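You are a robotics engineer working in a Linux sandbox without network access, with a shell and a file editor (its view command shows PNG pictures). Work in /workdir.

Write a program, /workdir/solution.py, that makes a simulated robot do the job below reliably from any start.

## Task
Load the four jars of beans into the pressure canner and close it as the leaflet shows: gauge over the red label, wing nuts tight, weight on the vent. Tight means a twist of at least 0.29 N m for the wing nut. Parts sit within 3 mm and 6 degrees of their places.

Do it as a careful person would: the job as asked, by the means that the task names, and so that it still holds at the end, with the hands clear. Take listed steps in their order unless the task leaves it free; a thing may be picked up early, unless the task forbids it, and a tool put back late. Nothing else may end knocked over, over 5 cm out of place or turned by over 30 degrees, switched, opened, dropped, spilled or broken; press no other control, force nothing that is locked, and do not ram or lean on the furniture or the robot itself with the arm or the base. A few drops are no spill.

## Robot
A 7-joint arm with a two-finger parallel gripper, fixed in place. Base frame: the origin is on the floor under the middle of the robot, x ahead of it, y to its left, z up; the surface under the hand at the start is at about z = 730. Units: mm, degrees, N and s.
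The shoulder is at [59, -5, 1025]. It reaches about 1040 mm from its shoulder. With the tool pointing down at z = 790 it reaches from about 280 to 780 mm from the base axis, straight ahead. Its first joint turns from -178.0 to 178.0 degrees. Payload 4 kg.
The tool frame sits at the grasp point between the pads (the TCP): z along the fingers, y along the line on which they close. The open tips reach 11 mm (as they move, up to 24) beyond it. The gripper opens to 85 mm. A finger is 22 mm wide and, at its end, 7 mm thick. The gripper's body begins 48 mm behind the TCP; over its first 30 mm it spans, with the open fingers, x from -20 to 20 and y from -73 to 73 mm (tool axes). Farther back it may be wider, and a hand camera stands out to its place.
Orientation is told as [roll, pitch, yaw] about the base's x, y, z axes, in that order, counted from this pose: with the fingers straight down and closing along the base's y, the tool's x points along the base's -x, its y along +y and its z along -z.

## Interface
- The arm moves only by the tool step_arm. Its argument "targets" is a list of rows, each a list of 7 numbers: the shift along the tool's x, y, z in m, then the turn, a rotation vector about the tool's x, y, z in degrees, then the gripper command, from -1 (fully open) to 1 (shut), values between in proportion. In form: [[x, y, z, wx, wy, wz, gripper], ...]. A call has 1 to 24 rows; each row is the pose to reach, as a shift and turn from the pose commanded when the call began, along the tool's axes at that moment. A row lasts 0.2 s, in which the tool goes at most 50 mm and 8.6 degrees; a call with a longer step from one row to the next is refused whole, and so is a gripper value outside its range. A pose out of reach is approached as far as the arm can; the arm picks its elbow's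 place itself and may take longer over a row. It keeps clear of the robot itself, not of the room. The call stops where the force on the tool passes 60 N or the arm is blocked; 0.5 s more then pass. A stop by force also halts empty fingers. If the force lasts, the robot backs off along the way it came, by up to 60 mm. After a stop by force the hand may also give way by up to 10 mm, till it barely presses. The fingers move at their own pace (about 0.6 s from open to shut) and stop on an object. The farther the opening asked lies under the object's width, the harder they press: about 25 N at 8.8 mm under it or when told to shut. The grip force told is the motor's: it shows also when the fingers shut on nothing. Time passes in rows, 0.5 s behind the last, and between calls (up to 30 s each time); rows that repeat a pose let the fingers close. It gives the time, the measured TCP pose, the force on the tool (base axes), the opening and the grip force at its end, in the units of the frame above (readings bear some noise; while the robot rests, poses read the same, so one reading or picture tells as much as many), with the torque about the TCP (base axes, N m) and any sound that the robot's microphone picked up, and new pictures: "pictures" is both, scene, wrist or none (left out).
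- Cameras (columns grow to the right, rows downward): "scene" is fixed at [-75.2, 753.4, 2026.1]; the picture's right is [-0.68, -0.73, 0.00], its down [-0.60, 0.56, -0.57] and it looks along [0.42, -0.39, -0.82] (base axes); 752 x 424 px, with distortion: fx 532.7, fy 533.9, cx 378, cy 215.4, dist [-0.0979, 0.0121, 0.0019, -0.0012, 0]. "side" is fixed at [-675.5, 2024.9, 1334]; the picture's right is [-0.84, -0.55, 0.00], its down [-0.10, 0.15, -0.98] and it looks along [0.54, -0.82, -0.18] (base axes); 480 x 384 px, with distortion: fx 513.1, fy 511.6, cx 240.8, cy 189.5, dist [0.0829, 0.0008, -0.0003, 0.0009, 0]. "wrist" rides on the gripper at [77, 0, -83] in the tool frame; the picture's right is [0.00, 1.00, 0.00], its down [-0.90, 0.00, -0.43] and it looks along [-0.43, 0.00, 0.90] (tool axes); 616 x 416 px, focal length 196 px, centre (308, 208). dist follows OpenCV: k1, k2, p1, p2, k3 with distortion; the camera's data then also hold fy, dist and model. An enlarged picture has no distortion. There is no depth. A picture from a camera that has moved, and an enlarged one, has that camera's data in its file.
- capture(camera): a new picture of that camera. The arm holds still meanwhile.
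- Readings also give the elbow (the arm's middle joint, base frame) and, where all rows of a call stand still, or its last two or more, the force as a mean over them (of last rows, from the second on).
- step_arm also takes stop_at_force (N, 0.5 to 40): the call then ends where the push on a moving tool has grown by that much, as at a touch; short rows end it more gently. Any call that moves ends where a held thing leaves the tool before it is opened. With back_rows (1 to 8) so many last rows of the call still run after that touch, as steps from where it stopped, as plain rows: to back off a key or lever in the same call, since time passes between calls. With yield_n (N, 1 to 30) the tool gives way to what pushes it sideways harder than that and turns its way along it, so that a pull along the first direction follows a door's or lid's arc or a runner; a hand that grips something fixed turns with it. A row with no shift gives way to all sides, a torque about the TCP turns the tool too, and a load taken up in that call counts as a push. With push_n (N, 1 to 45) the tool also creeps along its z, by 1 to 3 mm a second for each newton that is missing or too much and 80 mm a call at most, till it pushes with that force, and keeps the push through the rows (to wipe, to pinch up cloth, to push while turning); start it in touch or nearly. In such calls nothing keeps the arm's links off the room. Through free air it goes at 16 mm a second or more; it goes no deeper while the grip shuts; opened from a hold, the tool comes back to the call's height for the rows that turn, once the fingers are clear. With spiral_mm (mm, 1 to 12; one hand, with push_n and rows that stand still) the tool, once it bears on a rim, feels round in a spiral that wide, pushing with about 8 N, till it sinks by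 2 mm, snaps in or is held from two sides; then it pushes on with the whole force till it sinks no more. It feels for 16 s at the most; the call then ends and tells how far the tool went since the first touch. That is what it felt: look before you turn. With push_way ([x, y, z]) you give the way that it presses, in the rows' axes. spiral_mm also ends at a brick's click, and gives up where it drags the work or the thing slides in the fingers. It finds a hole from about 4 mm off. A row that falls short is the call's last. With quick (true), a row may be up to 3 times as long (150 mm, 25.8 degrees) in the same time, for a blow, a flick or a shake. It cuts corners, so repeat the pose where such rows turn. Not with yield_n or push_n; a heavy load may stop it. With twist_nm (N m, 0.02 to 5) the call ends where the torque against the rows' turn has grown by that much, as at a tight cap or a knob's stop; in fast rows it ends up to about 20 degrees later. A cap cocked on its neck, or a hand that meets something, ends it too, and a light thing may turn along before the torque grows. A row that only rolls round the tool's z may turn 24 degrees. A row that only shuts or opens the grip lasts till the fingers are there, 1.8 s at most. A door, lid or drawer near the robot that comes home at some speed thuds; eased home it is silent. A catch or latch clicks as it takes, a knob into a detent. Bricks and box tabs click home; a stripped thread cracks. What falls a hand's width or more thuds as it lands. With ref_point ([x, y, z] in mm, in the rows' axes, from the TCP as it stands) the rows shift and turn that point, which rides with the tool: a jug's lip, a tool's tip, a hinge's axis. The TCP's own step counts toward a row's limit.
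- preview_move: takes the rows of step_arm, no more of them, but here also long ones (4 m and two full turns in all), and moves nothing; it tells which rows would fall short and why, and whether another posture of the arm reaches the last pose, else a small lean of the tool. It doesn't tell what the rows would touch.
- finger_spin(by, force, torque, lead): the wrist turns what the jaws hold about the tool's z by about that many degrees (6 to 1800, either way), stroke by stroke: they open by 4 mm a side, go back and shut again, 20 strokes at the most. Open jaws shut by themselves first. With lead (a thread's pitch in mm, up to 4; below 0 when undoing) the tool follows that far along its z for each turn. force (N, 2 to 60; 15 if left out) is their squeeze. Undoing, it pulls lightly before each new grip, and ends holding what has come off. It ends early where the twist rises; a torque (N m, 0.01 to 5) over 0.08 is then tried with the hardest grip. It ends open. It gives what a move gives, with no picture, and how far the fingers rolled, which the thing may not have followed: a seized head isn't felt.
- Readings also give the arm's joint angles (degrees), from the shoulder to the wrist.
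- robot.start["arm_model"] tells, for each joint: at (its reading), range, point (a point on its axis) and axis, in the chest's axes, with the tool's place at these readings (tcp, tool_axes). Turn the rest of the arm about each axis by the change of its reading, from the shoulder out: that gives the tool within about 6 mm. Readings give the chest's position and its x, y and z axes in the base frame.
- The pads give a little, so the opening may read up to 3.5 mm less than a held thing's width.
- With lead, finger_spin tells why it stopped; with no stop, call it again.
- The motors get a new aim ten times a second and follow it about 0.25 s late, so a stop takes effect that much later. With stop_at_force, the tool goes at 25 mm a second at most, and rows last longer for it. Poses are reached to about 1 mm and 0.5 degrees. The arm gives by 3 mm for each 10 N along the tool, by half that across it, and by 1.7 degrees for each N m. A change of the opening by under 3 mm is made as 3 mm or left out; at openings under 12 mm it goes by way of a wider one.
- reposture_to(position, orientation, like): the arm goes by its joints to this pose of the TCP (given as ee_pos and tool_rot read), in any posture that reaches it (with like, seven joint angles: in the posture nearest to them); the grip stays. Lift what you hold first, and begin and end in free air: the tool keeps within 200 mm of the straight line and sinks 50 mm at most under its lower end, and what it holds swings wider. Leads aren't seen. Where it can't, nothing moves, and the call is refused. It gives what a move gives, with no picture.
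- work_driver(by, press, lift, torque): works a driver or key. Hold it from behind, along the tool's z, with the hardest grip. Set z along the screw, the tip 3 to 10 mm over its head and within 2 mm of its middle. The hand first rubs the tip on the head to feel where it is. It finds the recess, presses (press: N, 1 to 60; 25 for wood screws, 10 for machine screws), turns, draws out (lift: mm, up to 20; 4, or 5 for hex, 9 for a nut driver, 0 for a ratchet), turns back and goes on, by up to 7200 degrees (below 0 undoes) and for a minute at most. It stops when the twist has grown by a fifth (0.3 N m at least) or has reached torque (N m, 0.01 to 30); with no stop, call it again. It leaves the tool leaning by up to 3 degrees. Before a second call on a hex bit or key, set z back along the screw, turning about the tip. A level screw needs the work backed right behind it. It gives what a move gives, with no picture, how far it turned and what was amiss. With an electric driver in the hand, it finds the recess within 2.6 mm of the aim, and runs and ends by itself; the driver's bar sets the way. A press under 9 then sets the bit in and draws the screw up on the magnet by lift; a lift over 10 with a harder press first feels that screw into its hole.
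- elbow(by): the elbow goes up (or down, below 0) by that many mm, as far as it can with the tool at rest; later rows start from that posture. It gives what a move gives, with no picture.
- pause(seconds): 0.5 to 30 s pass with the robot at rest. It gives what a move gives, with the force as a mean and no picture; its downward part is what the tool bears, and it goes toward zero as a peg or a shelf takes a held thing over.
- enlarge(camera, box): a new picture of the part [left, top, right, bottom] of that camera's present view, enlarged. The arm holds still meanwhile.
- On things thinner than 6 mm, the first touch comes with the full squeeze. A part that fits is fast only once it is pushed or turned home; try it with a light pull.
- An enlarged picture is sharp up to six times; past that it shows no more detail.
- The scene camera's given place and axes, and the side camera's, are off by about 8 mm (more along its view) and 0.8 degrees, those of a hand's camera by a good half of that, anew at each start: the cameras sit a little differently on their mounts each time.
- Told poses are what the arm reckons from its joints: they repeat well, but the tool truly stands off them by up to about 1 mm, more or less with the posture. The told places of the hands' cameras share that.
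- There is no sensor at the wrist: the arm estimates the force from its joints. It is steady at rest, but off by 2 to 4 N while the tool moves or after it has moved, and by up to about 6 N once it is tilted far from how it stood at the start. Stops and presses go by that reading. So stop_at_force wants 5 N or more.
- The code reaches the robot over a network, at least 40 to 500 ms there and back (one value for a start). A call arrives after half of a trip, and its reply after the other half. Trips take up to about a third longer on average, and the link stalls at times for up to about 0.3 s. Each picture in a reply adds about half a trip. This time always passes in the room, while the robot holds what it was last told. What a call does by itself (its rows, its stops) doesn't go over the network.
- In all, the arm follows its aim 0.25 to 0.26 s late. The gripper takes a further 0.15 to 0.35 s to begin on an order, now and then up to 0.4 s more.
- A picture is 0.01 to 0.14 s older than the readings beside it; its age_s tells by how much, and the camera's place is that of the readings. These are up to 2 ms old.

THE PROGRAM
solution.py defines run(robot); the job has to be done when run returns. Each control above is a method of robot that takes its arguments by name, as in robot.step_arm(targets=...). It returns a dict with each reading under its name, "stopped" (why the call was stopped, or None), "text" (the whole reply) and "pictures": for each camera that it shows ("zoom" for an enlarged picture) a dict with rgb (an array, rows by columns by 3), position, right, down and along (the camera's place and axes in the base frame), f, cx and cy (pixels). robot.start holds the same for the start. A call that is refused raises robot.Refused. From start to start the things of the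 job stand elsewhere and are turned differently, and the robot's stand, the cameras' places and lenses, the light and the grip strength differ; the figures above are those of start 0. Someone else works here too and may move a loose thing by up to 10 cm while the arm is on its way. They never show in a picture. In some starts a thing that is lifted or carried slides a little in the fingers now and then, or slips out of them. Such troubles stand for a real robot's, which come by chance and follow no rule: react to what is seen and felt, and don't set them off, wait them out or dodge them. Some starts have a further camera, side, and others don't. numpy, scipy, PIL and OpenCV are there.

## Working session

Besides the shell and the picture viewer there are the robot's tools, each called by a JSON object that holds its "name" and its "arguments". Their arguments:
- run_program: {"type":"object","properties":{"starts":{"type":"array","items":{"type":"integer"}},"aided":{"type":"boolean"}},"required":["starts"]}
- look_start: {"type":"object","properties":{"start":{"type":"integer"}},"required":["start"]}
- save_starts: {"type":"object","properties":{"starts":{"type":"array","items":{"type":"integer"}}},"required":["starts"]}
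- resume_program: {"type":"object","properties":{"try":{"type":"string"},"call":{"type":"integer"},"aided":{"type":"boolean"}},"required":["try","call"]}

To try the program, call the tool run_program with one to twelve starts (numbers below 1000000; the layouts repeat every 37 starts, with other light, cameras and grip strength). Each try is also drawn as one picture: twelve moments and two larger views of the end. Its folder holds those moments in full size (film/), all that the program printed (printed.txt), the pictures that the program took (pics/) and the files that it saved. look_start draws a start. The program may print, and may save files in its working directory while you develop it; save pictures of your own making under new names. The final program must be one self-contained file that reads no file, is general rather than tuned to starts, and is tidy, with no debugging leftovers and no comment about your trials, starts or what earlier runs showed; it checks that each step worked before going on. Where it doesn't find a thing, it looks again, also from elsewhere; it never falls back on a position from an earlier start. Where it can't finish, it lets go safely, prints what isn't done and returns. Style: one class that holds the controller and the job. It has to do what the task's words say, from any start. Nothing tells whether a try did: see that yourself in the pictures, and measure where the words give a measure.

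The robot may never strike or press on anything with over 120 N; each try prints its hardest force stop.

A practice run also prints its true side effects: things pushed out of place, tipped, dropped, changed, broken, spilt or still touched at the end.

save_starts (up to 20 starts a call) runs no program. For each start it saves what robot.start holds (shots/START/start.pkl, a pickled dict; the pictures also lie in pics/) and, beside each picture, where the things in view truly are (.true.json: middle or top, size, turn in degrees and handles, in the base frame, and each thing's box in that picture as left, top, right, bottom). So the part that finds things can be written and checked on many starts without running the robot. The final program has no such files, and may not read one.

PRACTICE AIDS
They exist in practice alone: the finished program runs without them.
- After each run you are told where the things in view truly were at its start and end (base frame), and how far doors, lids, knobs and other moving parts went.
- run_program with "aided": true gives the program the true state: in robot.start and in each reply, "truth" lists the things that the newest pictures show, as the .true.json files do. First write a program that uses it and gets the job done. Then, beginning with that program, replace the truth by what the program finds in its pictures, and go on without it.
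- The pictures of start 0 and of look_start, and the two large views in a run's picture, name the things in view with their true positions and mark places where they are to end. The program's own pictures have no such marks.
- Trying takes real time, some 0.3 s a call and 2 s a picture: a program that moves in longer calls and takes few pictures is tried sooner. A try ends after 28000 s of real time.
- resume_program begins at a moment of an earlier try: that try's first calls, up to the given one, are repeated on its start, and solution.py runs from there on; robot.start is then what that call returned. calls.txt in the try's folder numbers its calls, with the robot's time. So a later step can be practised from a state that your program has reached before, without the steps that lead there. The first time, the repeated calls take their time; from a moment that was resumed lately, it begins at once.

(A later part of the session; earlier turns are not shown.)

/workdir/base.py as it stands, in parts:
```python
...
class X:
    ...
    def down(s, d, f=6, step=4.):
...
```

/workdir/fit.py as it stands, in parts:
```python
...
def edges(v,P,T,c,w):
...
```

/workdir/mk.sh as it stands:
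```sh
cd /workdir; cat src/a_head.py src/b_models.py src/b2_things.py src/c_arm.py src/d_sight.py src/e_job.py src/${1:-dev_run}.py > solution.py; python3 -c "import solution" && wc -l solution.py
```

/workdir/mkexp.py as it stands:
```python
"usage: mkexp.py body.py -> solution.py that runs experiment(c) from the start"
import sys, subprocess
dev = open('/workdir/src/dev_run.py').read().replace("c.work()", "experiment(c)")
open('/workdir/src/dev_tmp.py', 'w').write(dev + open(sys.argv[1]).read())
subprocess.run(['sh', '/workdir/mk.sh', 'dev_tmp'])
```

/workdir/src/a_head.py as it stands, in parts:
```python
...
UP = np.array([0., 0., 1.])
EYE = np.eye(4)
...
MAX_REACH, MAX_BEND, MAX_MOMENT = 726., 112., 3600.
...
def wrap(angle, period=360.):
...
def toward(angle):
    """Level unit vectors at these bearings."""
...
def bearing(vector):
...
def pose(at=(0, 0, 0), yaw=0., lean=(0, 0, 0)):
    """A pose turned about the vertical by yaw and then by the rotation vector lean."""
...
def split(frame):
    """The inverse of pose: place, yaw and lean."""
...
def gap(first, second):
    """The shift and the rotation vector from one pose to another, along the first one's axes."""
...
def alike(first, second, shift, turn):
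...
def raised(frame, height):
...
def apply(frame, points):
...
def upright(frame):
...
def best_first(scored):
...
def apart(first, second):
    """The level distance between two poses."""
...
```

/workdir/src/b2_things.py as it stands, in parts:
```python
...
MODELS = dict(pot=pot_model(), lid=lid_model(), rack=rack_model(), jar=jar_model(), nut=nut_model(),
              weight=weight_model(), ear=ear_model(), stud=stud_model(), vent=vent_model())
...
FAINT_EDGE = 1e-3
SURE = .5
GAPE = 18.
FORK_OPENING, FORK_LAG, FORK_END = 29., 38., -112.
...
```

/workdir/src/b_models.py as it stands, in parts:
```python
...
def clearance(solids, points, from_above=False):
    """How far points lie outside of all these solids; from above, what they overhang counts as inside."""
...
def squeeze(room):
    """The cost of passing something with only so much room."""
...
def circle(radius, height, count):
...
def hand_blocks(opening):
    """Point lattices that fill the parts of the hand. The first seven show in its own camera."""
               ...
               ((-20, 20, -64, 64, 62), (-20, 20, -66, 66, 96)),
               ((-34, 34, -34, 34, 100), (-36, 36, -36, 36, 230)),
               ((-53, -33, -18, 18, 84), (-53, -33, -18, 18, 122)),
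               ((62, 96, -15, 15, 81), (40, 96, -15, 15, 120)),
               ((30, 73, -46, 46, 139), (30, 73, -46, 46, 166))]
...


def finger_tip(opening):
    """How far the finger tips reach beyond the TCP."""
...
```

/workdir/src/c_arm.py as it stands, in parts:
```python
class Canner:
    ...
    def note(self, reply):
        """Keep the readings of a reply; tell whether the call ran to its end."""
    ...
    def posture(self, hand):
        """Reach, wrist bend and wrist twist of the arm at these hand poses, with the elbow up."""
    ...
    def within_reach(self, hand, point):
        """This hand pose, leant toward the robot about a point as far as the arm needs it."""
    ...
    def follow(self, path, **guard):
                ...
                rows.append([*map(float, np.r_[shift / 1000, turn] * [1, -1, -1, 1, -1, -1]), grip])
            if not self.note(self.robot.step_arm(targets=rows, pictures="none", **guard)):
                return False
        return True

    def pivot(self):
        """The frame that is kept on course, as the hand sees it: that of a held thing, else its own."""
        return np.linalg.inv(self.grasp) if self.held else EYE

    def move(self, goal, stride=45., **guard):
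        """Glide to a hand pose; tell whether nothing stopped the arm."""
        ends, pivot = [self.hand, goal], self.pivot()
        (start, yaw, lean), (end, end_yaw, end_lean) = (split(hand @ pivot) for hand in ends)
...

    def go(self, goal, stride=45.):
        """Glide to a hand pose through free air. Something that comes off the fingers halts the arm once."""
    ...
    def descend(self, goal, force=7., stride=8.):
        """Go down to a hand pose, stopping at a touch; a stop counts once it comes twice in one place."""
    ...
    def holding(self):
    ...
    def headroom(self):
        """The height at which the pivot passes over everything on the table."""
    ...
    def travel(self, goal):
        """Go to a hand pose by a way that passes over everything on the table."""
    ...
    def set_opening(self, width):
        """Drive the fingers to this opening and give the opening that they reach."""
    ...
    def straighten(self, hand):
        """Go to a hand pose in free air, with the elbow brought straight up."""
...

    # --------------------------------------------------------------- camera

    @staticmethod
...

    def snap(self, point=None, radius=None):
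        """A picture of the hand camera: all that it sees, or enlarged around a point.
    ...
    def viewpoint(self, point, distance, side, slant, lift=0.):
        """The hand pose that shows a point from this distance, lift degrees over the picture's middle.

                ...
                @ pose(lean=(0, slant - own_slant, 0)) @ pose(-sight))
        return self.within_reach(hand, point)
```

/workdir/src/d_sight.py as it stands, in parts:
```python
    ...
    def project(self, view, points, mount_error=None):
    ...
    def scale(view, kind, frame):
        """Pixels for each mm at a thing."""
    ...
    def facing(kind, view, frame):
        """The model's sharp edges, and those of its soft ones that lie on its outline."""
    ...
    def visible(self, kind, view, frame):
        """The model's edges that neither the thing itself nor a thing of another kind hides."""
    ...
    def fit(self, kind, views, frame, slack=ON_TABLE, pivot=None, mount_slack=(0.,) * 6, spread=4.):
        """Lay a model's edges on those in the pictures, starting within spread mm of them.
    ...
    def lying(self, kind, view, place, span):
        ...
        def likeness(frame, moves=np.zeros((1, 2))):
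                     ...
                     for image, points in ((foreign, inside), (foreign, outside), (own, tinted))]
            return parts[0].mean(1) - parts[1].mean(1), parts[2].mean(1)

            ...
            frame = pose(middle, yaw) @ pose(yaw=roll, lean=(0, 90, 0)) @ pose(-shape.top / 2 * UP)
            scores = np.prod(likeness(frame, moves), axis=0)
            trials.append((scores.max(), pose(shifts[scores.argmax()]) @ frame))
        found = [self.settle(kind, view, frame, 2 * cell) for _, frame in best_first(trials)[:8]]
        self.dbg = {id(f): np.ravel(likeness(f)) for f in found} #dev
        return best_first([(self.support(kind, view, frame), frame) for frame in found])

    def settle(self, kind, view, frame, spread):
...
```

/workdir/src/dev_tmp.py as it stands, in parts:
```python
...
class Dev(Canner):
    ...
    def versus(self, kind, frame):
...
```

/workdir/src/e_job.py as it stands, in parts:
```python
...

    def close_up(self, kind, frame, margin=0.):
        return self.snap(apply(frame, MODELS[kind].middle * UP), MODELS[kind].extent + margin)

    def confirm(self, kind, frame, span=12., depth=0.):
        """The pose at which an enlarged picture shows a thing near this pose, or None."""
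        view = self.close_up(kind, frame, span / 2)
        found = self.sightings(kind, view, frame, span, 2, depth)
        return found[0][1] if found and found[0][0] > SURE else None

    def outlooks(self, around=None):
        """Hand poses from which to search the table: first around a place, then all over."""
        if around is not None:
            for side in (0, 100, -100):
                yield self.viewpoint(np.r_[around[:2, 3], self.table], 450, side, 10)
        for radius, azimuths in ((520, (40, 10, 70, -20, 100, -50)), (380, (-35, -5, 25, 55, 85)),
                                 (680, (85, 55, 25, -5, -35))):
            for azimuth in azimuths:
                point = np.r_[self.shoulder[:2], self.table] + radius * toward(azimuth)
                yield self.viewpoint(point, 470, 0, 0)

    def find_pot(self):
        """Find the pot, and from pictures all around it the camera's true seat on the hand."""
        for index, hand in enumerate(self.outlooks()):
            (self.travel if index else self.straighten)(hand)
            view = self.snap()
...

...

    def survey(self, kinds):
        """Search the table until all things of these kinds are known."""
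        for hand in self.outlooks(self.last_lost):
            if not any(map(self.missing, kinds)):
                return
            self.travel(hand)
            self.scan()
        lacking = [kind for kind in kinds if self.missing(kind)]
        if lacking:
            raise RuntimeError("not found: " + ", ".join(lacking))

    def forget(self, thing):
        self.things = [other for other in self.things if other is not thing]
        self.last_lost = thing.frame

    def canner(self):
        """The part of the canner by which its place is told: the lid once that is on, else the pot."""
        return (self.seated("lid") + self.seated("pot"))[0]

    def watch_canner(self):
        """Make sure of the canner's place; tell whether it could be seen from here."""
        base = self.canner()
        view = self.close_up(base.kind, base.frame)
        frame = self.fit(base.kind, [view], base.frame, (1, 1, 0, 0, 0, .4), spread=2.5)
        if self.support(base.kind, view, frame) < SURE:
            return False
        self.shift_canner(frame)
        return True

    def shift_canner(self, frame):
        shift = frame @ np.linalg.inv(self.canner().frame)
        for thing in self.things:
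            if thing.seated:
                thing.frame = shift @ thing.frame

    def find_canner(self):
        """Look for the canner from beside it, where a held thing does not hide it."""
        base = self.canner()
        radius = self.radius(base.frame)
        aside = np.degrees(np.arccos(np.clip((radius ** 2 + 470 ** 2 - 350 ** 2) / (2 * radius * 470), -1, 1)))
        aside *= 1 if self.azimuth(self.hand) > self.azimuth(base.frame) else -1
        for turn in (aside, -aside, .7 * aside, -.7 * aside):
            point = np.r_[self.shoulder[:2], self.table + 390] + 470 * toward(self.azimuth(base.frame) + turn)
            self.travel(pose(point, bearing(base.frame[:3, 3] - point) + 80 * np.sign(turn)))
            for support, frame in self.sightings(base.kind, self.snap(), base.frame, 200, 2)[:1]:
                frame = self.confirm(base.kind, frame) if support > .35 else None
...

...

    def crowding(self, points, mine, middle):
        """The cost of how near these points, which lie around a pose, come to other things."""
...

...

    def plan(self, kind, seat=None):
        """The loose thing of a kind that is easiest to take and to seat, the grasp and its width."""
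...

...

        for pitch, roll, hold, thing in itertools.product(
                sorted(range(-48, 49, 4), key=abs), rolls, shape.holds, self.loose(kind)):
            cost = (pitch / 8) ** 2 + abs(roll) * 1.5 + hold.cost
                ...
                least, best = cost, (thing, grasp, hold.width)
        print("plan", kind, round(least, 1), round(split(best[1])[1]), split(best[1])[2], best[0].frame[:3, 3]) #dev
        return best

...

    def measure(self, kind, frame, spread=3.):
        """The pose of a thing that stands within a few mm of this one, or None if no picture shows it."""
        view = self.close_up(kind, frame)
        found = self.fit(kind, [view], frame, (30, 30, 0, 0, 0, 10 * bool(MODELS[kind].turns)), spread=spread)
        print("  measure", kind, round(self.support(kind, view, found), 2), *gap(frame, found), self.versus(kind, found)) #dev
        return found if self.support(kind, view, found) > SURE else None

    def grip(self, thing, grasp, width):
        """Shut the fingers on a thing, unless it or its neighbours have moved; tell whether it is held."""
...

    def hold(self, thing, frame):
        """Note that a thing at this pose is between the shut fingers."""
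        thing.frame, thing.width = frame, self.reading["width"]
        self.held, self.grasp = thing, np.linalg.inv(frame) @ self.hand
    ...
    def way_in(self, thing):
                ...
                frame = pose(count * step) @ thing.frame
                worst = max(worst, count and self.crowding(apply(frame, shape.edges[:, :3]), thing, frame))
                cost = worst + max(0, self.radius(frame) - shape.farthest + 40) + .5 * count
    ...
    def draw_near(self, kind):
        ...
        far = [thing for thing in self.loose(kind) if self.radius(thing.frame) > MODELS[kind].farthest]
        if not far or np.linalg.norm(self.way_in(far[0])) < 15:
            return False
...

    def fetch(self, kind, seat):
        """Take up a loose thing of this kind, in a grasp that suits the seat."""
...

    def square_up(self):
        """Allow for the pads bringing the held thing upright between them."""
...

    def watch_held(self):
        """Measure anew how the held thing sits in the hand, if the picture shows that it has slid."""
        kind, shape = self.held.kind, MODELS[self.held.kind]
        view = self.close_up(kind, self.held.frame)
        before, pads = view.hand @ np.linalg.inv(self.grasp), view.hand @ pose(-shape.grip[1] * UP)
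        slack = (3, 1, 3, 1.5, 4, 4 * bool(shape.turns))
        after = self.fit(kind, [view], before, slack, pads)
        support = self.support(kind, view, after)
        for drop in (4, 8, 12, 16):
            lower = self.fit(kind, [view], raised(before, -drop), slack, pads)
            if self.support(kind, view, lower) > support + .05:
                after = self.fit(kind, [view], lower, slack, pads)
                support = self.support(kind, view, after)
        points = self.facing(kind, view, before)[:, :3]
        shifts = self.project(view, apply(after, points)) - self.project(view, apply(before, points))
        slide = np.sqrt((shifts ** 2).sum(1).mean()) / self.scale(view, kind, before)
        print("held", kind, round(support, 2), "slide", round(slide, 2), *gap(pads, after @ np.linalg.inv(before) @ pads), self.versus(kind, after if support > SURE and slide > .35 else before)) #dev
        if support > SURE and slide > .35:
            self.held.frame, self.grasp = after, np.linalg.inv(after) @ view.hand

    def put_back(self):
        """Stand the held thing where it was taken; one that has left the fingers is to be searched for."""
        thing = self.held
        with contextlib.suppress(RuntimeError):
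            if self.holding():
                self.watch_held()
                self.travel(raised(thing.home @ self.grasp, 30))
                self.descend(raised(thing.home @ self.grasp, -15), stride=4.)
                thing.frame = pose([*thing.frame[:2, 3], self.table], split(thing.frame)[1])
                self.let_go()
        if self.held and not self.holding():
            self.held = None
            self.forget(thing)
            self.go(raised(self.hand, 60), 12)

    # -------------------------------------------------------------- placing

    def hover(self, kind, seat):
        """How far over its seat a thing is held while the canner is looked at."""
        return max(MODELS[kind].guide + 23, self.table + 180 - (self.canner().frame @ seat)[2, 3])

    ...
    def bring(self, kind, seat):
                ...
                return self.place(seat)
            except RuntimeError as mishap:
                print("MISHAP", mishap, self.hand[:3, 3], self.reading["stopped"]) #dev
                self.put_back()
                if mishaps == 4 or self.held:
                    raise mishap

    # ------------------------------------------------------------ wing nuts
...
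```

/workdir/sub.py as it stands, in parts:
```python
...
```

View /workdir/tmp/m.png

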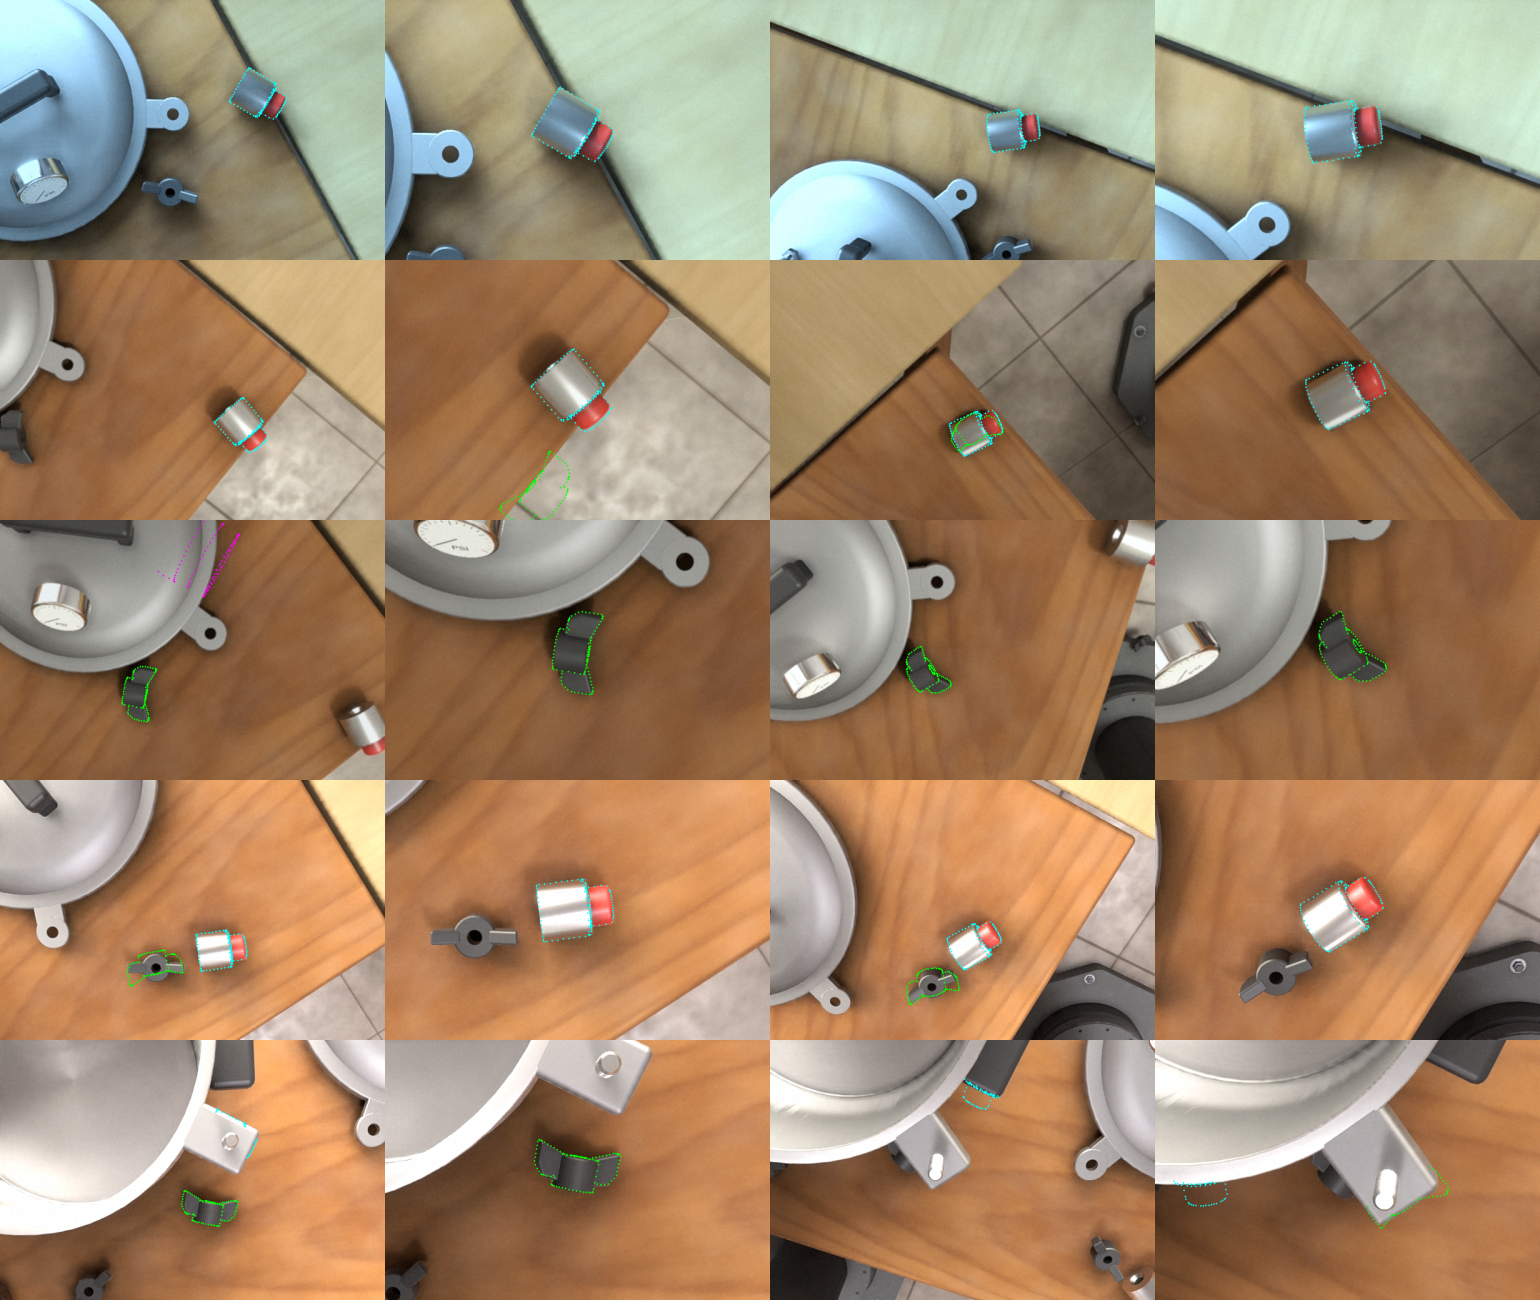

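```bash
cd /workdir; cat > tmp/p3.py <<'EOF'
import sys; sys.path.insert(0, '/workdir')
from sub import sub, between
# ---- sight
sub('src/d_sight.py', '''        self.dbg = {id(f): np.ravel(likeness(f)) for f in found} #dev
        return best_first([(self.support(kind, view, frame), frame) for frame in found])
''', '''        return best_first([(self.support(kind, view, frame) * likeness(frame)[0], frame) for frame in found
                           if len(self.visible(kind, view, frame)) > .4 * len(self.facing(kind, view, frame))])
''')
sub('src/d_sight.py', 'return parts[0].mean(1) - parts[1].mean(1), parts[2].mean(1)', 'return (parts[0].mean(1) - parts[1].mean(1)) * parts[2].mean(1)')
sub('src/d_sight.py', 'scores = np.prod(likeness(frame, moves), axis=0)', 'scores = likeness(frame, moves)')
sub('src/b2_things.py', 'SURE = .5\n', 'SURE, SURE_LYING = .5, .3\n')
sub('src/b_models.py', '''((-34, 34, -34, 34, 100), (-36, 36, -36, 36, 230)),
''', '''((-34, 34, -34, 34, 100), (-36, 36, -36, 36, 230)),
               ((-45, 45, -45, 45, 250), (-55, 55, -55, 55, 360)),
''')
# ---- arm
sub('src/c_arm.py', '''            if not self.note(self.robot.step_arm(targets=rows, pictures="none", **guard)):
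                return False
''', '''            if not self.note(self.robot.step_arm(targets=rows, pictures="none", **guard)):
                return False
            if not alike(self.hand, hand, 25, 12):
                raise RuntimeError("the arm fell short of a pose")
''')
between('src/c_arm.py', '    def pivot(self):', '    def move(', '''    def pivot(self):
        """The frame that is kept on course, as the hand sees it: its own, or that of a held thing."""
        if not self.held:
            return EYE
        return pose(-MODELS[self.held.kind].top * UP) if self.held.tipped else np.linalg.inv(self.grasp)

''')
sub('src/c_arm.py', '''    # --------------------------------------------------------------- camera
''', '''    def regain_posture(self):
        """Rise well over the table, and bring the elbow up again if it has swung aside or the wrist over."""
        with contextlib.suppress(RuntimeError):
            self.go(raised(self.hand, max(0., self.headroom() + 60 - self.hand[2, 3])), 15)
        angles = self.reading["joint angles"]
        print("posture", angles) #dev
        if not self.held and (abs(angles[2]) > 40 or angles[5] < 10):
            self.straighten(self.outlook(self.hand[:3, 3]))

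    # --------------------------------------------------------------- camera
''')
sub('src/c_arm.py', '''        return self.within_reach(hand, point)
''', '''        return self.within_reach(hand, point)

    def outlook(self, place):
        """The hand pose that looks straight down on a place, or as near to it as suits the arm."""
        point = np.clip(self.radius(pose(place)), 380, 680) * toward(self.azimuth(pose(place)))
        return self.viewpoint(point + [*self.shoulder[:2], self.table], 470, 0, 0, 5)
''')
# ---- job
between('src/e_job.py', '    def close_up(', '    def find_pot(', '''    def close_up(self, kind, frame, margin=0.):
        shape = MODELS[kind]
        if upright(frame):
            return self.snap(apply(frame, shape.middle * UP), shape.extent + margin)
        return self.snap(apply(frame, shape.top / 2 * UP), 1.3 * shape.extent + margin)

    def confirm(self, kind, frame, span=12.):
        """The pose at which an enlarged picture shows a thing near this pose, or None."""
        view = self.close_up(kind, frame, span / 2)
        if upright(frame):
            found, least = self.sightings(kind, view, frame, span, 2), SURE
        else:
            found, least = self.lying(kind, view, apply(frame, MODELS[kind].top / 2 * UP), span), SURE_LYING
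            print("  lying", kind, np.array([a for a, _ in found[:3]]) * 100, self.versus(kind, found[0][1]) if found else '') #dev
        return found[0][1] if found and found[0][0] > least else None

    def outlooks(self):
        """Hand poses from which to search the table."""
        for radius, azimuths in ((520, (40, 10, 70, -20, 100, -50)), (380, (-35, -5, 25, 55, 85)),
                                 (680, (85, 55, 25, -5, -35))):
            for azimuth in azimuths:
                yield self.outlook(self.shoulder + radius * toward(azimuth))

''')
between('src/e_job.py', '    def survey(', '    def canner(', '''    def survey(self, kinds):
        """Search the table until all things of these kinds are known."""
        for hand in self.outlooks():
            if not any(map(self.missing, kinds)):
                return
            self.travel(hand)
            self.scan()
        lacking = [kind for kind in kinds if self.missing(kind)]
        if lacking:
            raise RuntimeError("not found: " + ", ".join(lacking))

    def forget(self, thing):
        self.things = [other for other in self.things if other is not thing]
        self.last_lost = thing.frame

    def add_new(self, kind, frame):
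        """List a missing thing at this pose, unless one of its kind is known to be there."""
        if frame is not None and self.missing(kind) and all(
                apart(thing.frame, frame) > 20 for thing in self.things if thing.kind == kind):
            print("FOUND", kind, *split(frame), self.versus(kind, frame)) #dev
            self.things.append(SimpleNamespace(kind=kind, frame=frame, seated=False))

    def search_canner(self, kind, seat):
        """Look whether a lost thing stands in or on the canner, at the level of its seat."""
        self.travel(self.outlook(self.canner().frame[:3, 3]))
        if not self.watch_canner():
            self.find_canner()
        frame = self.canner().frame @ seat
        span = 140. if kind == "jar" else 8.
        for support, found in self.sightings(kind, self.close_up(kind, frame, span), frame, span, 5, 7):
            if support > SURE and (kind != "jar" or apart(found, self.canner().frame) < 80):
                self.add_new(kind, found)

    def search(self, kind, seat):
        """Search for a lost thing from where it was lost outward. It may have come to lie on its side."""
        self.set_opening(85)
        if apart(self.last_lost, self.canner().frame) < 170:
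            self.search_canner(kind, seat)
        centre = self.canner().frame[:3, 3]
        steps = np.arange(-420, 421, 140)
        for shift in sorted(itertools.product(steps, steps), key=np.linalg.norm):
            place = np.r_[self.last_lost[:2, 3] + shift, self.table]
            if self.missing(kind) and 240 < self.radius(pose(place)) < 950:
                beside = centre + max(200, apart(pose(place), pose(centre))) * toward(bearing(place - centre))
                self.travel(self.outlook(beside))
                self.scan()
                if self.missing(kind) and MODELS[kind].side:
                    view = self.snap(place, 120 + MODELS[kind].top / 2)
                    for likeness, frame in self.lying(kind, view, place, 80)[:1]:
                        if likeness > SURE_LYING:
                            self.add_new(kind, self.confirm(kind, frame))
        self.survey([kind])

''')
sub('src/e_job.py', '''        for turn in (aside, -aside, .7 * aside, -.7 * aside):
            point = np.r_[self.shoulder[:2], self.table + 390] + 470 * toward(self.azimuth(base.frame) + turn)
            self.travel(pose(point, bearing(base.frame[:3, 3] - point) + 80 * np.sign(turn)))
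''', '''        _, yaw, lean = split(self.grasp if self.held else EYE)
        lean = apply(pose(yaw=-yaw), lean)
        for turn in (aside, -aside, .7 * aside, -.7 * aside):
            point = np.r_[self.shoulder[:2], self.table + 390] + 470 * toward(self.azimuth(base.frame) + turn)
            heading = bearing(base.frame[:3, 3] - point) + (80 + lean[1] / 2) * np.sign(turn)
            self.travel(pose(point, heading) @ pose(lean=lean))
''')
between('src/e_job.py', '    def crowding(', '    def plan(', '''    def crowding(self, points, mine):
        """The cost of how near these points come to other things."""
        room = np.inf
        for thing in self.things:
            shape = MODELS[thing.kind]
            near = points[np.hypot(*(points - thing.frame[:3, 3])[:, :2].T) < max(shape.extent, shape.top + 20)]
            if thing is not mine and len(near):
                near = apply(np.linalg.inv(thing.frame), near)
                room = min(room, clearance(shape.solids, near, upright(thing.frame)).min())
        return squeeze(room)

    def strain(self, hand, opening, rise, mine):
        """How ill a hand pose suits the arm and the things around, also on the way up from it."""
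        reach, bend, twist = self.posture(np.array([hand, raised(hand, rise)]))
        side = wrap(split(hand)[1] - self.azimuth(hand))
        blocks = hand_blocks(opening)
        return (3 * max(0, reach[0] - 720) + .3 * max(0, reach[1] - 715) + .3 * max(0, 290 - reach[0])
                + .5 * max(0, 18 - bend.min()) + 3 * max(0, bend[0] - MAX_BEND)
                + 3 * max(0, max(abs(side), *abs(twist)) - 140)
                + max(0, abs(wrap(twist - side)).max() - 35) + abs(side) / 60
                + squeeze(apply(hand, np.vstack(blocks[2:]))[:, 2].min() - self.table)
                + self.crowding(apply(hand, np.vstack(blocks)), mine))

    def ready(self, kind):
        """The loose things of a kind to choose from: one that is in the canner, else all that stand upright."""
        standing = [thing for thing in self.loose(kind) if upright(thing.frame)]
        return [thing for thing in standing if apart(thing.frame, self.canner().frame) < 100] or standing

''')
sub('src/e_job.py', 'rolls, shape.holds, self.loose(kind)):', 'rolls, shape.holds, self.ready(kind)):')
sub('src/e_job.py', 'self.crowding(apply(frame, shape.edges[:, :3]), thing, frame))', 'self.crowding(apply(frame, shape.edges[:, :3]), thing))')
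between('src/e_job.py', '    def measure(', '    def grip(', '''    def measure(self, kind, frame, spread=3.):
        """The pose of a thing that is within a few mm of this one, or None if no picture shows it."""
        view = self.close_up(kind, frame)
        found = self.settle(kind, view, frame, spread)
        print("  measure", kind, round(self.support(kind, view, found), 2), *gap(frame, found), self.versus(kind, found)) #dev
        return found if self.support(kind, view, found) > (SURE if upright(frame) else SURE_LYING) else None

''')
sub('src/e_job.py', 'thing.frame, thing.width = frame, self.reading["width"]', 'thing.frame, thing.width, thing.tipped = frame, self.reading["width"], not upright(frame)')
between('src/e_job.py', '    def fetch(', '    def square_up(', '''    def free_sites(self, thing):
        """Level frames on the table where the hand has most room to lean toward their x, with their costs."""
        known = [getattr(other, "home", other.frame)[:2, 3] for other in self.things]
        places = {tuple(np.round((first + second) / 60) * 30) for first, second in itertools.product(known, known)}
        sites = []
        for place, yaw in itertools.product(places, range(0, 360, 20)):
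            site = pose([*place, self.table], yaw)
            hands = [site @ pose(30 * UP, flip, (0, 45, 0)) for flip in (0, 180)]
            cost = min(self.strain(hand, 70, 60, thing) for hand in hands) + apart(site, thing.frame) / 100
            sites.append((cost + self.crowding(apply(site, circle(50, 10, 12)), thing), site))
        return best_first(sites)[-40:]

    def plan_turn(self, thing):
        """The grasp for a thing that lies on its side, its width, and the pose at which to put it down.

        That is upright, the hand leaning one way as it takes the thing and the other way as it puts it
        down. Where the arm cannot lean so, the thing is first laid down where it can.
        """
        shape = MODELS[thing.kind]
        bed = pose([*thing.frame[:2, 3], self.table], bearing(thing.frame[:3, 2]))
        sites = self.free_sites(thing)
        standing = [(cost / 4, site @ pose(yaw=-bearing(thing.frame[2, :3]))) for cost, site in sites]
        lying = [(cost + 50, site @ np.linalg.inv(bed) @ thing.frame) for cost, site in sites]
        least, best = np.inf, None
        for hold, pitch in itertools.product(shape.side.holds, range(-55, 56, 5)):
            slant = np.radians(abs(pitch))
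            depth = min(14, (shape.side.radius - 1.5 - 11 * np.sin(slant)) / np.cos(slant))
            hand = (bed @ pose((hold.along, 0, shape.side.radius), hold.yaw) @ pose(lean=(0, pitch, 0))
                    @ pose((finger_tip(hold.width) - depth) * UP))
            grasp = np.linalg.inv(thing.frame) @ hand
            taking = (self.strain(hand, hold.width + GAPE, 20, thing) + (pitch / 15) ** 2 + squeeze(
                clearance(shape.solids, apply(grasp, np.vstack(hand_blocks(hold.width)[6:]))).min() + 6))
            for cost, goal in lying + (standing if grasp[2, 2] > .4 else []):
                cost += taking + (np.linalg.norm(split(goal @ grasp)[2]) / 15) ** 2
                if cost < least:
                    cost += self.strain(goal @ grasp, hold.width + 12, 60, thing)
                if cost < least:
                    least, best = cost, (grasp, hold.width, goal)
        print("TURN", thing.kind, round(least, 1), best[1], upright(best[2]), *split(thing.frame @ best[0]), *split(best[2] @ best[0])) #dev
        return best

    def stand_up(self, thing):
        grasp, width, goal = self.plan_turn(thing)
        if self.grip(thing, grasp, width):
            thing.home = goal
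            self.go(raised(self.hand, 40), 6)
            self.put_down()
        self.regain_posture()

    def fetch(self, kind, seat):
        """Take up a loose thing of this kind, in a grasp that suits the seat."""
        shape = MODELS[kind]
        aimed = not shape.wide
        for attempt in range(14):
            if self.missing(kind):
                self.search(kind, seat)
            if not self.ready(kind):
                self.stand_up(self.loose(kind)[0])
            elif attempt > 5 or not self.draw_near(kind):
                thing, grasp, width = self.plan(kind, seat)
                if not aimed:
                    self.aim(kind, self.best_seat(seat, kind, grasp, width)[1], grasp)
                    aimed = True
                if self.grip(thing, grasp, width):
                    self.square_up()
                    self.go(raised(self.hand, 40), 6)
                    return
        raise RuntimeError("the " + kind + " could not be taken")

''')
between('src/e_job.py', '    def watch_held(', '    # -------------------------------------------------------------- placing', '''    def watch_held(self):
        """Measure anew how the held thing sits in the hand; it may have slid down or swung between the pads."""
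        kind, shape = self.held.kind, MODELS[self.held.kind]
        view = self.close_up(kind, self.held.frame)
        before, pads = view.hand @ np.linalg.inv(self.grasp), view.hand @ pose(-shape.grip[1] * UP)

        def fitted(start):
            frame = self.fit(kind, [view], start, (3, 1, 3, 1.5, 4, 4 * bool(shape.turns)), pads)
            return self.support(kind, view, frame), frame

        support, after = fitted(before)
        starts = [raised(before, -drop) for drop in (4, 8, 12, 16)]
        if support < .6 and shape.mass > .2:
            starts += [raised(pads @ pose(lean=(0, swing, 0)) @ np.linalg.inv(pads) @ before, -drop)
                       for swing in (-30, -24, -18, -12, -6, 6, 12, 18, 24, 30) for drop in (0, 6)]
        for start in starts:
            other = fitted(start)
            if other[0] > support + .05:
                support, after = fitted(other[1])
        points = self.facing(kind, view, before)[:, :3]
        shifts = self.project(view, apply(after, points)) - self.project(view, apply(before, points))
        slide = np.sqrt((shifts ** 2).sum(1).mean()) / self.scale(view, kind, before)
        print("held", kind, round(support, 2), "slide", round(slide, 2), *gap(pads, after @ np.linalg.inv(before) @ pads), self.versus(kind, after if support > SURE and slide > .35 else before)) #dev
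        if support > SURE and slide > .35:
            self.held.frame, self.grasp = after, np.linalg.inv(after) @ view.hand

    def put_down(self):
        """Set the held thing down at its home, which is where it was taken unless another has been chosen."""
        thing = self.held
        for _ in range(2):
            self.watch_held()
            self.travel(raised(thing.home @ self.grasp, 30))
        self.descend(raised(thing.home @ self.grasp, -15), stride=4.)
        print("down", *gap(thing.home, thing.frame), self.versus(thing.kind, thing.frame)) #dev
        thing.frame = thing.home
        self.let_go()

    def free_hand(self):
        """Put down a held thing; one that has left the fingers is to be searched for."""
        if self.holding():
            with contextlib.suppress(RuntimeError):
                self.put_down()
        if self.held and not self.holding():
            self.forget(self.held)
            self.held = None
        self.regain_posture()

''')
sub('src/e_job.py', '''                self.put_back()
                if mishaps == 4''', '''                self.free_hand()
                if mishaps == 4''')
sub('src/e_job.py', '''            except RuntimeError as mishap:''', '''            except (RuntimeError, self.robot.Refused) as mishap:''')
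sub('src/e_job.py', '''            self.put_back()
            if not self.held:
                self.go(raised(self.hand, max(0., self.headroom() + 40 - self.hand[2, 3])), 15)
''', '''            self.free_hand()
''')
sub('src/e_job.py', '''np.linalg.norm(self.way_in(far[0])) < 15''', '''np.linalg.norm(self.way_in(far[0])) < 15''')
sub('src/e_job.py', '''split(best[1])[2], best[0].frame[:3, 3]) #dev''', '''split(best[1])[2], best[0].frame[:3, 3], self.reading["joint angles"]) #dev''')
EOF
python3 tmp/p3.py; sh mk.sh; grep -n "put_back\|outlooks(" src/*.py; grep -h "^ *[0-9]* held" runs/034_*/dev.txt runs/033_*/dev.txt | awk '{k=$3; s=$4; n[k]++; if (s<0.6) a[k]++; if (s<0.5) b[k]++} END {for (k in n) print k, n[k], a[k], b[k]}'
```

```text
1589 solution.py
src/e_job.py:29:    def outlooks(self):
src/e_job.py:38:        for index, hand in enumerate(self.outlooks()):
src/e_job.py:110:        for hand in self.outlooks():
jar 241 1 
weight 53  
nut 204 25 3
lid 93 29 28
rack 64  
```

```bash
cd /workdir; cat > tmp/e11.py <<'EOF'
def knock(c, kind, rng):
    shape = MODELS[kind]
    opts = [(c.strain(t.frame @ c.grasp_at(shape, h.yaw, p), h.width + GAPE, 20, t) + rng.uniform(0, 5), t, c.grasp_at(shape, h.yaw, p), h.width, p)
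            for t in c.ready(kind) for h in shape.holds if kind != 'nut' or h.width > 40 for p in (-36, 36)]
    _, thing, grasp, width, p = min(opts, key=lambda o: o[0])
    if kind == 'jar': grasp = pose(-20 * UP) @ grasp
    if kind == 'nut': grasp = pose(6 * UP) @ grasp
    if not c.grip(thing, grasp, width): return False
    thing.tipped = True
    c.go(raised(c.hand, 40), 6)
    known = [t.frame[:2, 3] for t in c.things]
    for _ in range(3000):
        a, b = rng.choice(len(known), 2); w = rng.uniform()
        place = np.r_[known[a] * w + known[b] * (1 - w), c.table + shape.side.radius + shape.top * .35 + 12]
        hand = pose(place, rng.uniform(0, 360)) @ pose(lean=(0, -np.sign(p) * 28, 0)) @ pose(shape.grip[1] * UP)
        if c.strain(hand, width + 30, 60, thing) + c.crowding(circle(shape.top * .6 + 10, -20, 12) + place, thing) < 15: break
    c.travel(hand)
    c.held = None; c.forget(thing); c.set_opening(width + 25); c.go(raised(c.hand, 70)); c.regain_posture()
    return True
def experiment(c):
    c.find_things()
    rng = np.random.default_rng(int(c.things[0].frame[0, 3] * 1000))
    res = []
    for kind in ('jar', 'nut', 'weight', 'jar', 'nut', 'weight'):
        try:
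            print('=== knock', kind)
            if not c.ready(kind) or not knock(c, kind, rng): continue
            for _ in range(6):
                if c.missing(kind): c.search(kind, pose(138 * UP))
                down = [t for t in c.loose(kind) if not upright(t.frame)]
                if not down: break
                c.stand_up(down[0])
            c.robot.capture(camera='scene')
            print('RESULT', kind, _, [t['tilt'] for t in c.robot.truth if KIND[t['name']] == kind])
        except RuntimeError as e:
            print('RESULT', kind, e); c.free_hand()
    return True
EOF
python3 mkexp.py tmp/e11.py
```

```text
1626 solution.py
```

{"name": "run_program", "arguments": {"starts": [0,3,5], "aided": true}}

```text
start 0: the program ran to its end; ended at 324 s after 202 calls; force stops 0; side effects: none; picture: runs/039_start0/film.png
truly, at the start (base frame, mm): canner pot middle [577.0, 65.0, 813.0], turned -90.0 degrees; jar rack middle [585.0, 339.0, 792.0], turned -86.0 degrees; bean jar middle [437.0, 503.0, 782.0], turned 96.0 degrees; bean jar middle [399.0, 99.0, 782.0], turned -88.0 degrees; bean jar middle [388.0, 329.0, 782.0], turned 128.0 degrees; bean jar middle [388.0, 215.0, 782.0], turned 66.0 degrees; canner lid middle [616.0, -240.0, 768.0], turned -101.0 degrees; vent weight middle [375.0, -274.0, 750.0], turned -52.0 degrees; wing nut middle [414.0, -49.0, 742.0], turned 86.0 degrees; wing nut middle [353.0, -100.0, 742.0], turned -166.0 degrees; wing nut middle [421.0, -160.0, 742.0], turned 42.0 degrees
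truly, at the end (base frame, mm): canner pot middle [577.0, 65.0, 813.0], turned -90.0 degrees; jar rack middle [585.0, 339.0, 792.0], turned -86.0 degrees; bean jar middle [437.0, 503.0, 782.0], turned 96.0 degrees; bean jar middle [399.0, 99.0, 782.0], turned -88.0 degrees; bean jar middle [350.0, 360.0, 758.0], turned -165.0 degrees; bean jar middle [388.0, 215.0, 782.0], turned 66.0 degrees; canner lid middle [616.0, -240.0, 768.0], turned -101.0 degrees; vent weight middle [375.0, -274.0, 750.0], turned -52.0 degrees; wing nut middle [414.0, -49.0, 742.0], turned 86.0 degrees; wing nut middle [353.0, -100.0, 742.0], turned -166.0 degrees; wing nut middle [421.0, -160.0, 742.0], turned 42.0 degrees
FAILED the arm fell short of a pose 323.7

start 3: the program ran to its end; ended at 1267 s after 749 calls; force stops 0; side effects: none; picture: runs/039_start3/film.png
truly, at the start (base frame, mm): canner pot middle [468.0, 372.0, 813.0], turned -40.0 degrees; jar rack middle [283.0, 565.0, 792.0], turned -47.0 degrees; bean jar middle [87.0, 601.0, 782.0], turned -165.0 degrees; bean jar middle [56.0, 470.0, 782.0], turned 99.0 degrees; bean jar middle [159.0, 382.0, 782.0], turned -28.0 degrees; bean jar middle [251.0, 318.0, 782.0], turned -20.0 degrees; canner lid middle [747.0, 153.0, 768.0], turned -91.0 degrees; vent weight middle [612.0, -63.0, 750.0], turned 36.0 degrees; wing nut middle [309.0, 269.0, 742.0], turned -161.0 degrees; wing nut middle [415.0, 124.0, 742.0], turned 3.0 degrees; wing nut middle [544.0, 38.0, 742.0], turned 156.0 degrees
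truly, at the end (base frame, mm): canner pot middle [468.0, 372.0, 813.0], turned -40.0 degrees; jar rack middle [283.0, 565.0, 792.0], turned -47.0 degrees; bean jar middle [87.0, 601.0, 782.0], turned -165.0 degrees; bean jar middle [56.0, 470.0, 782.0], turned 99.0 degrees; bean jar middle [677.0, -43.0, 758.0], turned 45.0 degrees; bean jar middle [251.0, 318.0, 782.0], turned -20.0 degrees; canner lid middle [746.0, 153.0, 768.0], turned -91.0 degrees; vent weight middle [609.0, -69.0, 750.0], turned 37.0 degrees; wing nut middle [309.0, 269.0, 742.0], turned -161.0 degrees; wing nut middle [174.0, 501.0, 741.0], turned -114.0 degrees; wing nut middle [421.0, 363.0, 747.0], turned -122.0 degrees
FAILED the arm fell short of a pose 1266.4

start 5: the program ran to its end; ended at 583 s after 401 calls; force stops 1, the hardest at 71 N; side effects: none; picture: runs/039_start5/film.png
truly, at the start (base frame, mm): canner pot middle [510.0, 472.0, 813.0], turned -49.0 degrees; jar rack middle [252.0, 714.0, 792.0], turned -124.0 degrees; bean jar middle [38.0, 639.0, 782.0], turned 30.0 degrees; bean jar middle [144.0, 553.0, 782.0], turned -46.0 degrees; bean jar middle [238.0, 487.0, 782.0], turned -41.0 degrees; bean jar middle [289.0, 417.0, 782.0], turned 25.0 degrees; canner lid middle [752.0, 272.0, 768.0], turned -130.0 degrees; vent weight middle [693.0, 21.0, 750.0], turned -141.0 degrees; wing nut middle [545.0, 195.0, 742.0], turned 104.0 degrees; wing nut middle [360.0, 346.0, 742.0], turned -11.0 degrees; wing nut middle [537.0, 106.0, 742.0], turned 119.0 degrees
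truly, at the end (base frame, mm): canner pot middle [510.0, 472.0, 813.0], turned -49.0 degrees; jar rack middle [279.0, 560.0, 792.0], turned -137.0 degrees; bean jar middle [38.0, 639.0, 782.0], turned 30.0 degrees; bean jar middle [144.0, 552.0, 782.0], turned -47.0 degrees; bean jar middle [255.0, 705.0, 762.0], turned 0.0 degrees; bean jar middle [289.0, 418.0, 782.0], turned 23.0 degrees; canner lid middle [752.0, 272.0, 768.0], turned -130.0 degrees; vent weight middle [576.0, 285.0, 750.0], turned 43.0 degrees; wing nut middle [545.0, 195.0, 742.0], turned 104.0 degrees; wing nut middle [360.0, 346.0, 742.0], turned -11.0 degrees; wing nut middle [537.0, 107.0, 742.0], turned -179.0 degrees
FAILED the arm fell short of a pose 582.9
```

```bash
cd /workdir; for s in 0 3 5; do echo == $s; cat runs/039_start$s/dev.txt | cut -c1-220 | awk '!/lying/ || c++<25' | head -75; done
```

```text
== 0
  45 === knock jar
  54   measure jar 0.54 [-2.4 -2.   0. ] [0. 0. 0.] true[1.9 2.9 0.1] tilt 0/0
  56   measure jar 0.38 [-2.9 -3.7  0. ] [0. 0. 0.] true[-0.5  3.7  0.1] tilt 0/0
  64 posture [65.4, 45.1, 17.9, 54.1, 9.7, 98.8, -126.0]
  76   lying jar [33.4 33.2 33.1] true[ 0.2 -1.8 -0.5] tilt 91/90
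  76 FOUND jar [363.  311.5 758.5] -165.3531330168304 [-87.1 -22.8   0. ] true[ 0.2 -1.8 -0.5] tilt 91/90
  76 TURN jar 23.8 57.2 True [345.6 377.9 762.4] 104.64686698316959 [-48.4 -12.6   0. ] [418.1 363.3 798.5] -60.00000000000002 [-34.6 -20.    0. ]
  82   lying jar [8.  5.7 5.3] true[ 3.2 -2.1 -0.5] tilt 91/90
  82 LOST jar
  83 posture [64.0, 51.2, -15.4, 53.9, 37.7, 115.7, 28.5]
 199 RESULT jar the arm fell short of a pose
 200 posture [13.3, 15.5, -112.9, 105.2, 21.8, 61.9, -21.1]
FAILED the arm fell short of a pose
== 3
  68 === knock jar
  77   measure jar 0.51 [-0.6 -3.4  0. ] [ 0.  0. -0.] true[ 2.5  3.  -0.1] tilt 0/0
  79   measure jar 0.45 [-1.4 -3.1  0. ] [ 0.  0. -0.] true[ 3.3  2.6 -0.1] tilt 0/0
  88 posture [-15.8, 27.8, -21.3, 87.5, 0.2, 39.6, 20.4]
 384 RESULT jar not found: jar
 385 posture [-48.7, 32.9, -27.3, 59.2, 17.8, 70.4, -10.0]
 385 === knock nut
 397   measure nut 0.76 [ 0.2 -2.8  0. ] [ 0.   0.  -0.7] true[ 1.3  1.8 -0.1] tilt 0/0
 399   measure nut 0.7 [-0.4 -2.9  0. ] [ 0.  0. -0.] true[ 1.9  1.6 -0.1] tilt 0/0
 407 posture [2.4, 58.7, -78.0, 63.9, 29.0, 90.6, 82.8]
 589 RESULT nut the arm fell short of a pose
 590 posture [107.7, 2.8, 6.8, 97.9, 0.1, 59.0, 0.0]
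 590 === knock weight
 602 MISSED weight [-4.9  0.5  6.4]
 603 === knock jar
 616   measure jar 0.47 [ 1.2 -3.3  0. ] [0. 0. 0.] true[ 0.7  3.  -0.1] tilt 0/0
 616 MISSED jar [ 0.3  0.5 -0.4]
 617 === knock nut
 630   measure nut 0.75 [0.2 2.4 0. ] [ 0.   0.  -0.1] true[ 0.5 -3.3 -0.1] tilt 0/0
 632   measure nut 0.74 [0.6 2.9 0. ] [0.  0.  0.3] true[ 1.1 -3.7 -0.1] tilt 0/0
 642 posture [51.9, 32.1, -15.8, 79.0, -20.6, 72.4, 99.4]
 649   lying nut [62.7 62.6 62.6] true[ 0.1 -0.9 -0.9] tilt 90/90
 649 FOUND nut [163.1 507.  741.9] 44.61563642739421 [38.6 81.3 -0. ] true[ 0.1 -0.9 -0.9] tilt 90/90
 746 RESULT nut the arm fell short of a pose
 747 posture [67.9, 43.7, -116.6, 101.3, 55.4, 87.7, -54.9]
FAILED the arm fell short of a pose
== 5
  52 === knock jar
  61   measure jar 0.61 [ 0.3 -1.7  0. ] [0. 0. 0.] true[-0.4 -0.2  0.1] tilt 0/0
  63   measure jar 0.65 [ 0.5 -1.6  0. ] [0. 0. 0.] true[-1.6 -0.3  0.1] tilt 0/0
  69   STOP 115.3 stopped in row 8: the force on the tool passed its limit at 71 N (the readings are from after the stop); the commanded pose is now the measured one
  69 RESULT jar the arm was stopped on its way
  70 held jar 0.3 slide 9.08 [2.  1.3 1.1] [  1.6 -23.4  -0.4] true[ 2.5 -2.7 26.1] tilt 90/65
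  76 held jar 0.38 slide 6.47 [ 1.8 -0.1  3. ] [  1.1 -15.5  -0.3] true[-7.9 22.5  8.2] tilt 25/0
  79 down [-0.5  0.2 -2.6] [ 0.2 -0.1  0.1] true[-7.  21.7 40.7] tilt 25/0
  82 posture [72.9, 53.9, -22.5, 39.4, 32.2, 115.7, 20.6]
  82 === knock nut
  92   measure nut 0.79 [-0.  -1.4  0. ] [0.  0.  0.6] true[ 0.3 -0.7  0.1] tilt 0/0
  94   measure nut 0.8 [-0.6 -1.7  0. ] [0.  0.  0.5] true[ 0.8 -0.1  0.1] tilt 0/0
 102 posture [-30.8, 36.7, -48.7, 82.8, -0.9, 67.7, 83.5]
 113   lying nut [33.  32.8 32.8] true[ 0.6 -2.5  0.3] tilt 143/90
 113 FOUND nut [535.9 121.5 741.7] 22.225458132799382 [89.9  3.5 -0. ] true[ 0.6 -2.5  0.3] tilt 143/90
 113 TURN nut 42.6 47.0 True [536.8  97.3 756. ] -87.77454186720061 [30.   1.2 -0. ] [602.5  74.1 754.2] -100.0 [-59.1  10.4   0. ]
 119   lying nut [26.1 23.8 23.6] true[-0.8 -0.3  0.3] tilt 143/90
 119 LOST nut
 120 posture [-2.3, 28.1, 7.2, 85.5, -33.9, 75.9, -67.7]
 131   lying nut [35.2 35.2 33.7] true[-0.6 -2.7  0.3] tilt 143/90
 131 FOUND nut [537.7 121.7 741.7] -20.560371979478134 [90.  -0.9  0. ] true[-0.6 -2.7  0.3] tilt 143/90
 131 TURN nut 45.6 47.0 True [537.4  97.4 756. ] -90.56037197947813 [30.  -0.3  0. ] [632.5  74.1 754.2] -100.0 [-59.1  10.4   0. ]
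 137   lying nut [26.1 18.8 17.8] true[ 0.7 -0.7  0.3] tilt 143/90
 137 LOST nut
 138 posture [-2.2, 27.0, 7.6, 87.2, -34.6, 74.2, -69.1]
 147   lying nut [33.5 33.5 33.5] true[ 0.3 -2.6  0.3] tilt 143/90
 147 FOUND nut [536.4 121.6 741.7] 21.677749209679764 [90.   2.6 -0. ] true[ 0.3 -2.6  0.3] tilt 143/90
 147 TURN nut 43.1 47.0 True [537.1  97.3 756. ] -88.32225079032024 [30.   0.9 -0. ] [602.5  74.1 754.2] -100.0 [-59.1  10.4   0. ]
 154   lying nut [23.9 23.7 23.4] true[-0.8 -0.8  0.3] tilt 143/90
 154 LOST nut
 155 posture [-2.2, 27.8, 7.5, 86.1, -34.3, 75.4, -67.6]
 165   lying nut [35.5 35.3 34.4] true[-0.5 -2.9  0.3] tilt 143/90
 165 FOUND nut [537.5 121.9 741.7] -20.112475501157014 [90.  -0.2  0. ] true[-0.5 -2.9  0.3] tilt 143/90
 165 TURN nut 45.1 47.0 True [537.5  97.7 756. ] -90.11247550115701 [30.  -0.1  0. ] [632.5  74.1 754.2] -100.0 [-59.1  10.4   0. ]
 171   lying nut [25.  23.4 22.9] true[-0.5  0.2  0.3] tilt 143/90
 171 LOST nut
 172 posture [-1.9, 27.2, 7.8, 86.9, -34.5, 74.6, -69.0]
 183   lying nut [34.1 34.1 33.9] true[-0.  -2.5  0.3] tilt 143/90
 183 FOUND nut [536.7 121.5 741.7] 21.767075979924723 [90.   2.8 -0. ] true[-0.  -2.5  0.3] tilt 143/90
 183 TURN nut 42.9 47.0 True [537.4  97.3 756. ] -88.23292402007529 [30.   0.9 -0. ] [602.5  74.1 754.2] -100.0 [-59.1  10.4   0. ]
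 189   lying nut [24.9 24.8 22.4] true[-0.9 -0.4  0.3] tilt 143/90
 189 LOST nut
 190 posture [-1.7, 27.9, 8.0, 85.8, -34.1, 75.7, -68.1]
 199   lying nut [34.5 34.4 32.6] true[-0.4 -2.8  0.3] tilt 143/90
 199 FOUND nut [537.5 121.8 741.7] -20.445456680378225 [90.  -0.7  0. ] true[-0.4 -2.8  0.3] tilt 143/90
 199 TURN nut 45.5 47.0 True [537.3  97.6 756. ] -90.44545668037821 [30.  -0.2  0. ] [632.5  74.1 754.2] -100.0 [-59.1  10.4   0. ]
 205   lying nut [23.8 22.3 14.5] true[ 0.8 -1.   0.3] tilt 143/90
 205 LOST nut
 206 posture [-1.8, 27.1, 8.2, 87.1, -34.9, 74.4, -69.1]
 207 RESULT nut 5 [0, 0, 143]
 207 === knock weight
 216   measure weight 0.52 [ 0.1 -0.3  0. ] [0. 0. 0.] true[-1.  -0.8  0.1] tilt 0/0
 218   measure weight 0.46 [ 0.6 -0.2  0. ] [0. 0. 0.] true[-0.6 -0.9  0.1] tilt 0/0
 229 posture [-0.4, 54.2, -38.3, 42.8, 2.9, 95.5, 100.8]
 244 RESULT weight 0 [0]
 244 === knock jar
 256   measure jar 0.61 [ 1.1 -0.9  0. ] [0. 0. 0.] true[-1.8 -0.5  0.1] tilt 0/0
 258   measure jar 0.62 [ 1.9 -0.5  0. ] [0. 0. 0.] true[-1.6  0.2  0.1] tilt 0/0
 267 posture [55.7, 51.3, -32.2, 46.8, 8.4, 63.7, 36.9]
 398 RESULT jar the arm fell short of a pose
 399 posture [12.6, 17.4, -114.0, 105.6, 23.6, 62.9, -22.7]
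FAILED the arm fell short of a pose
```

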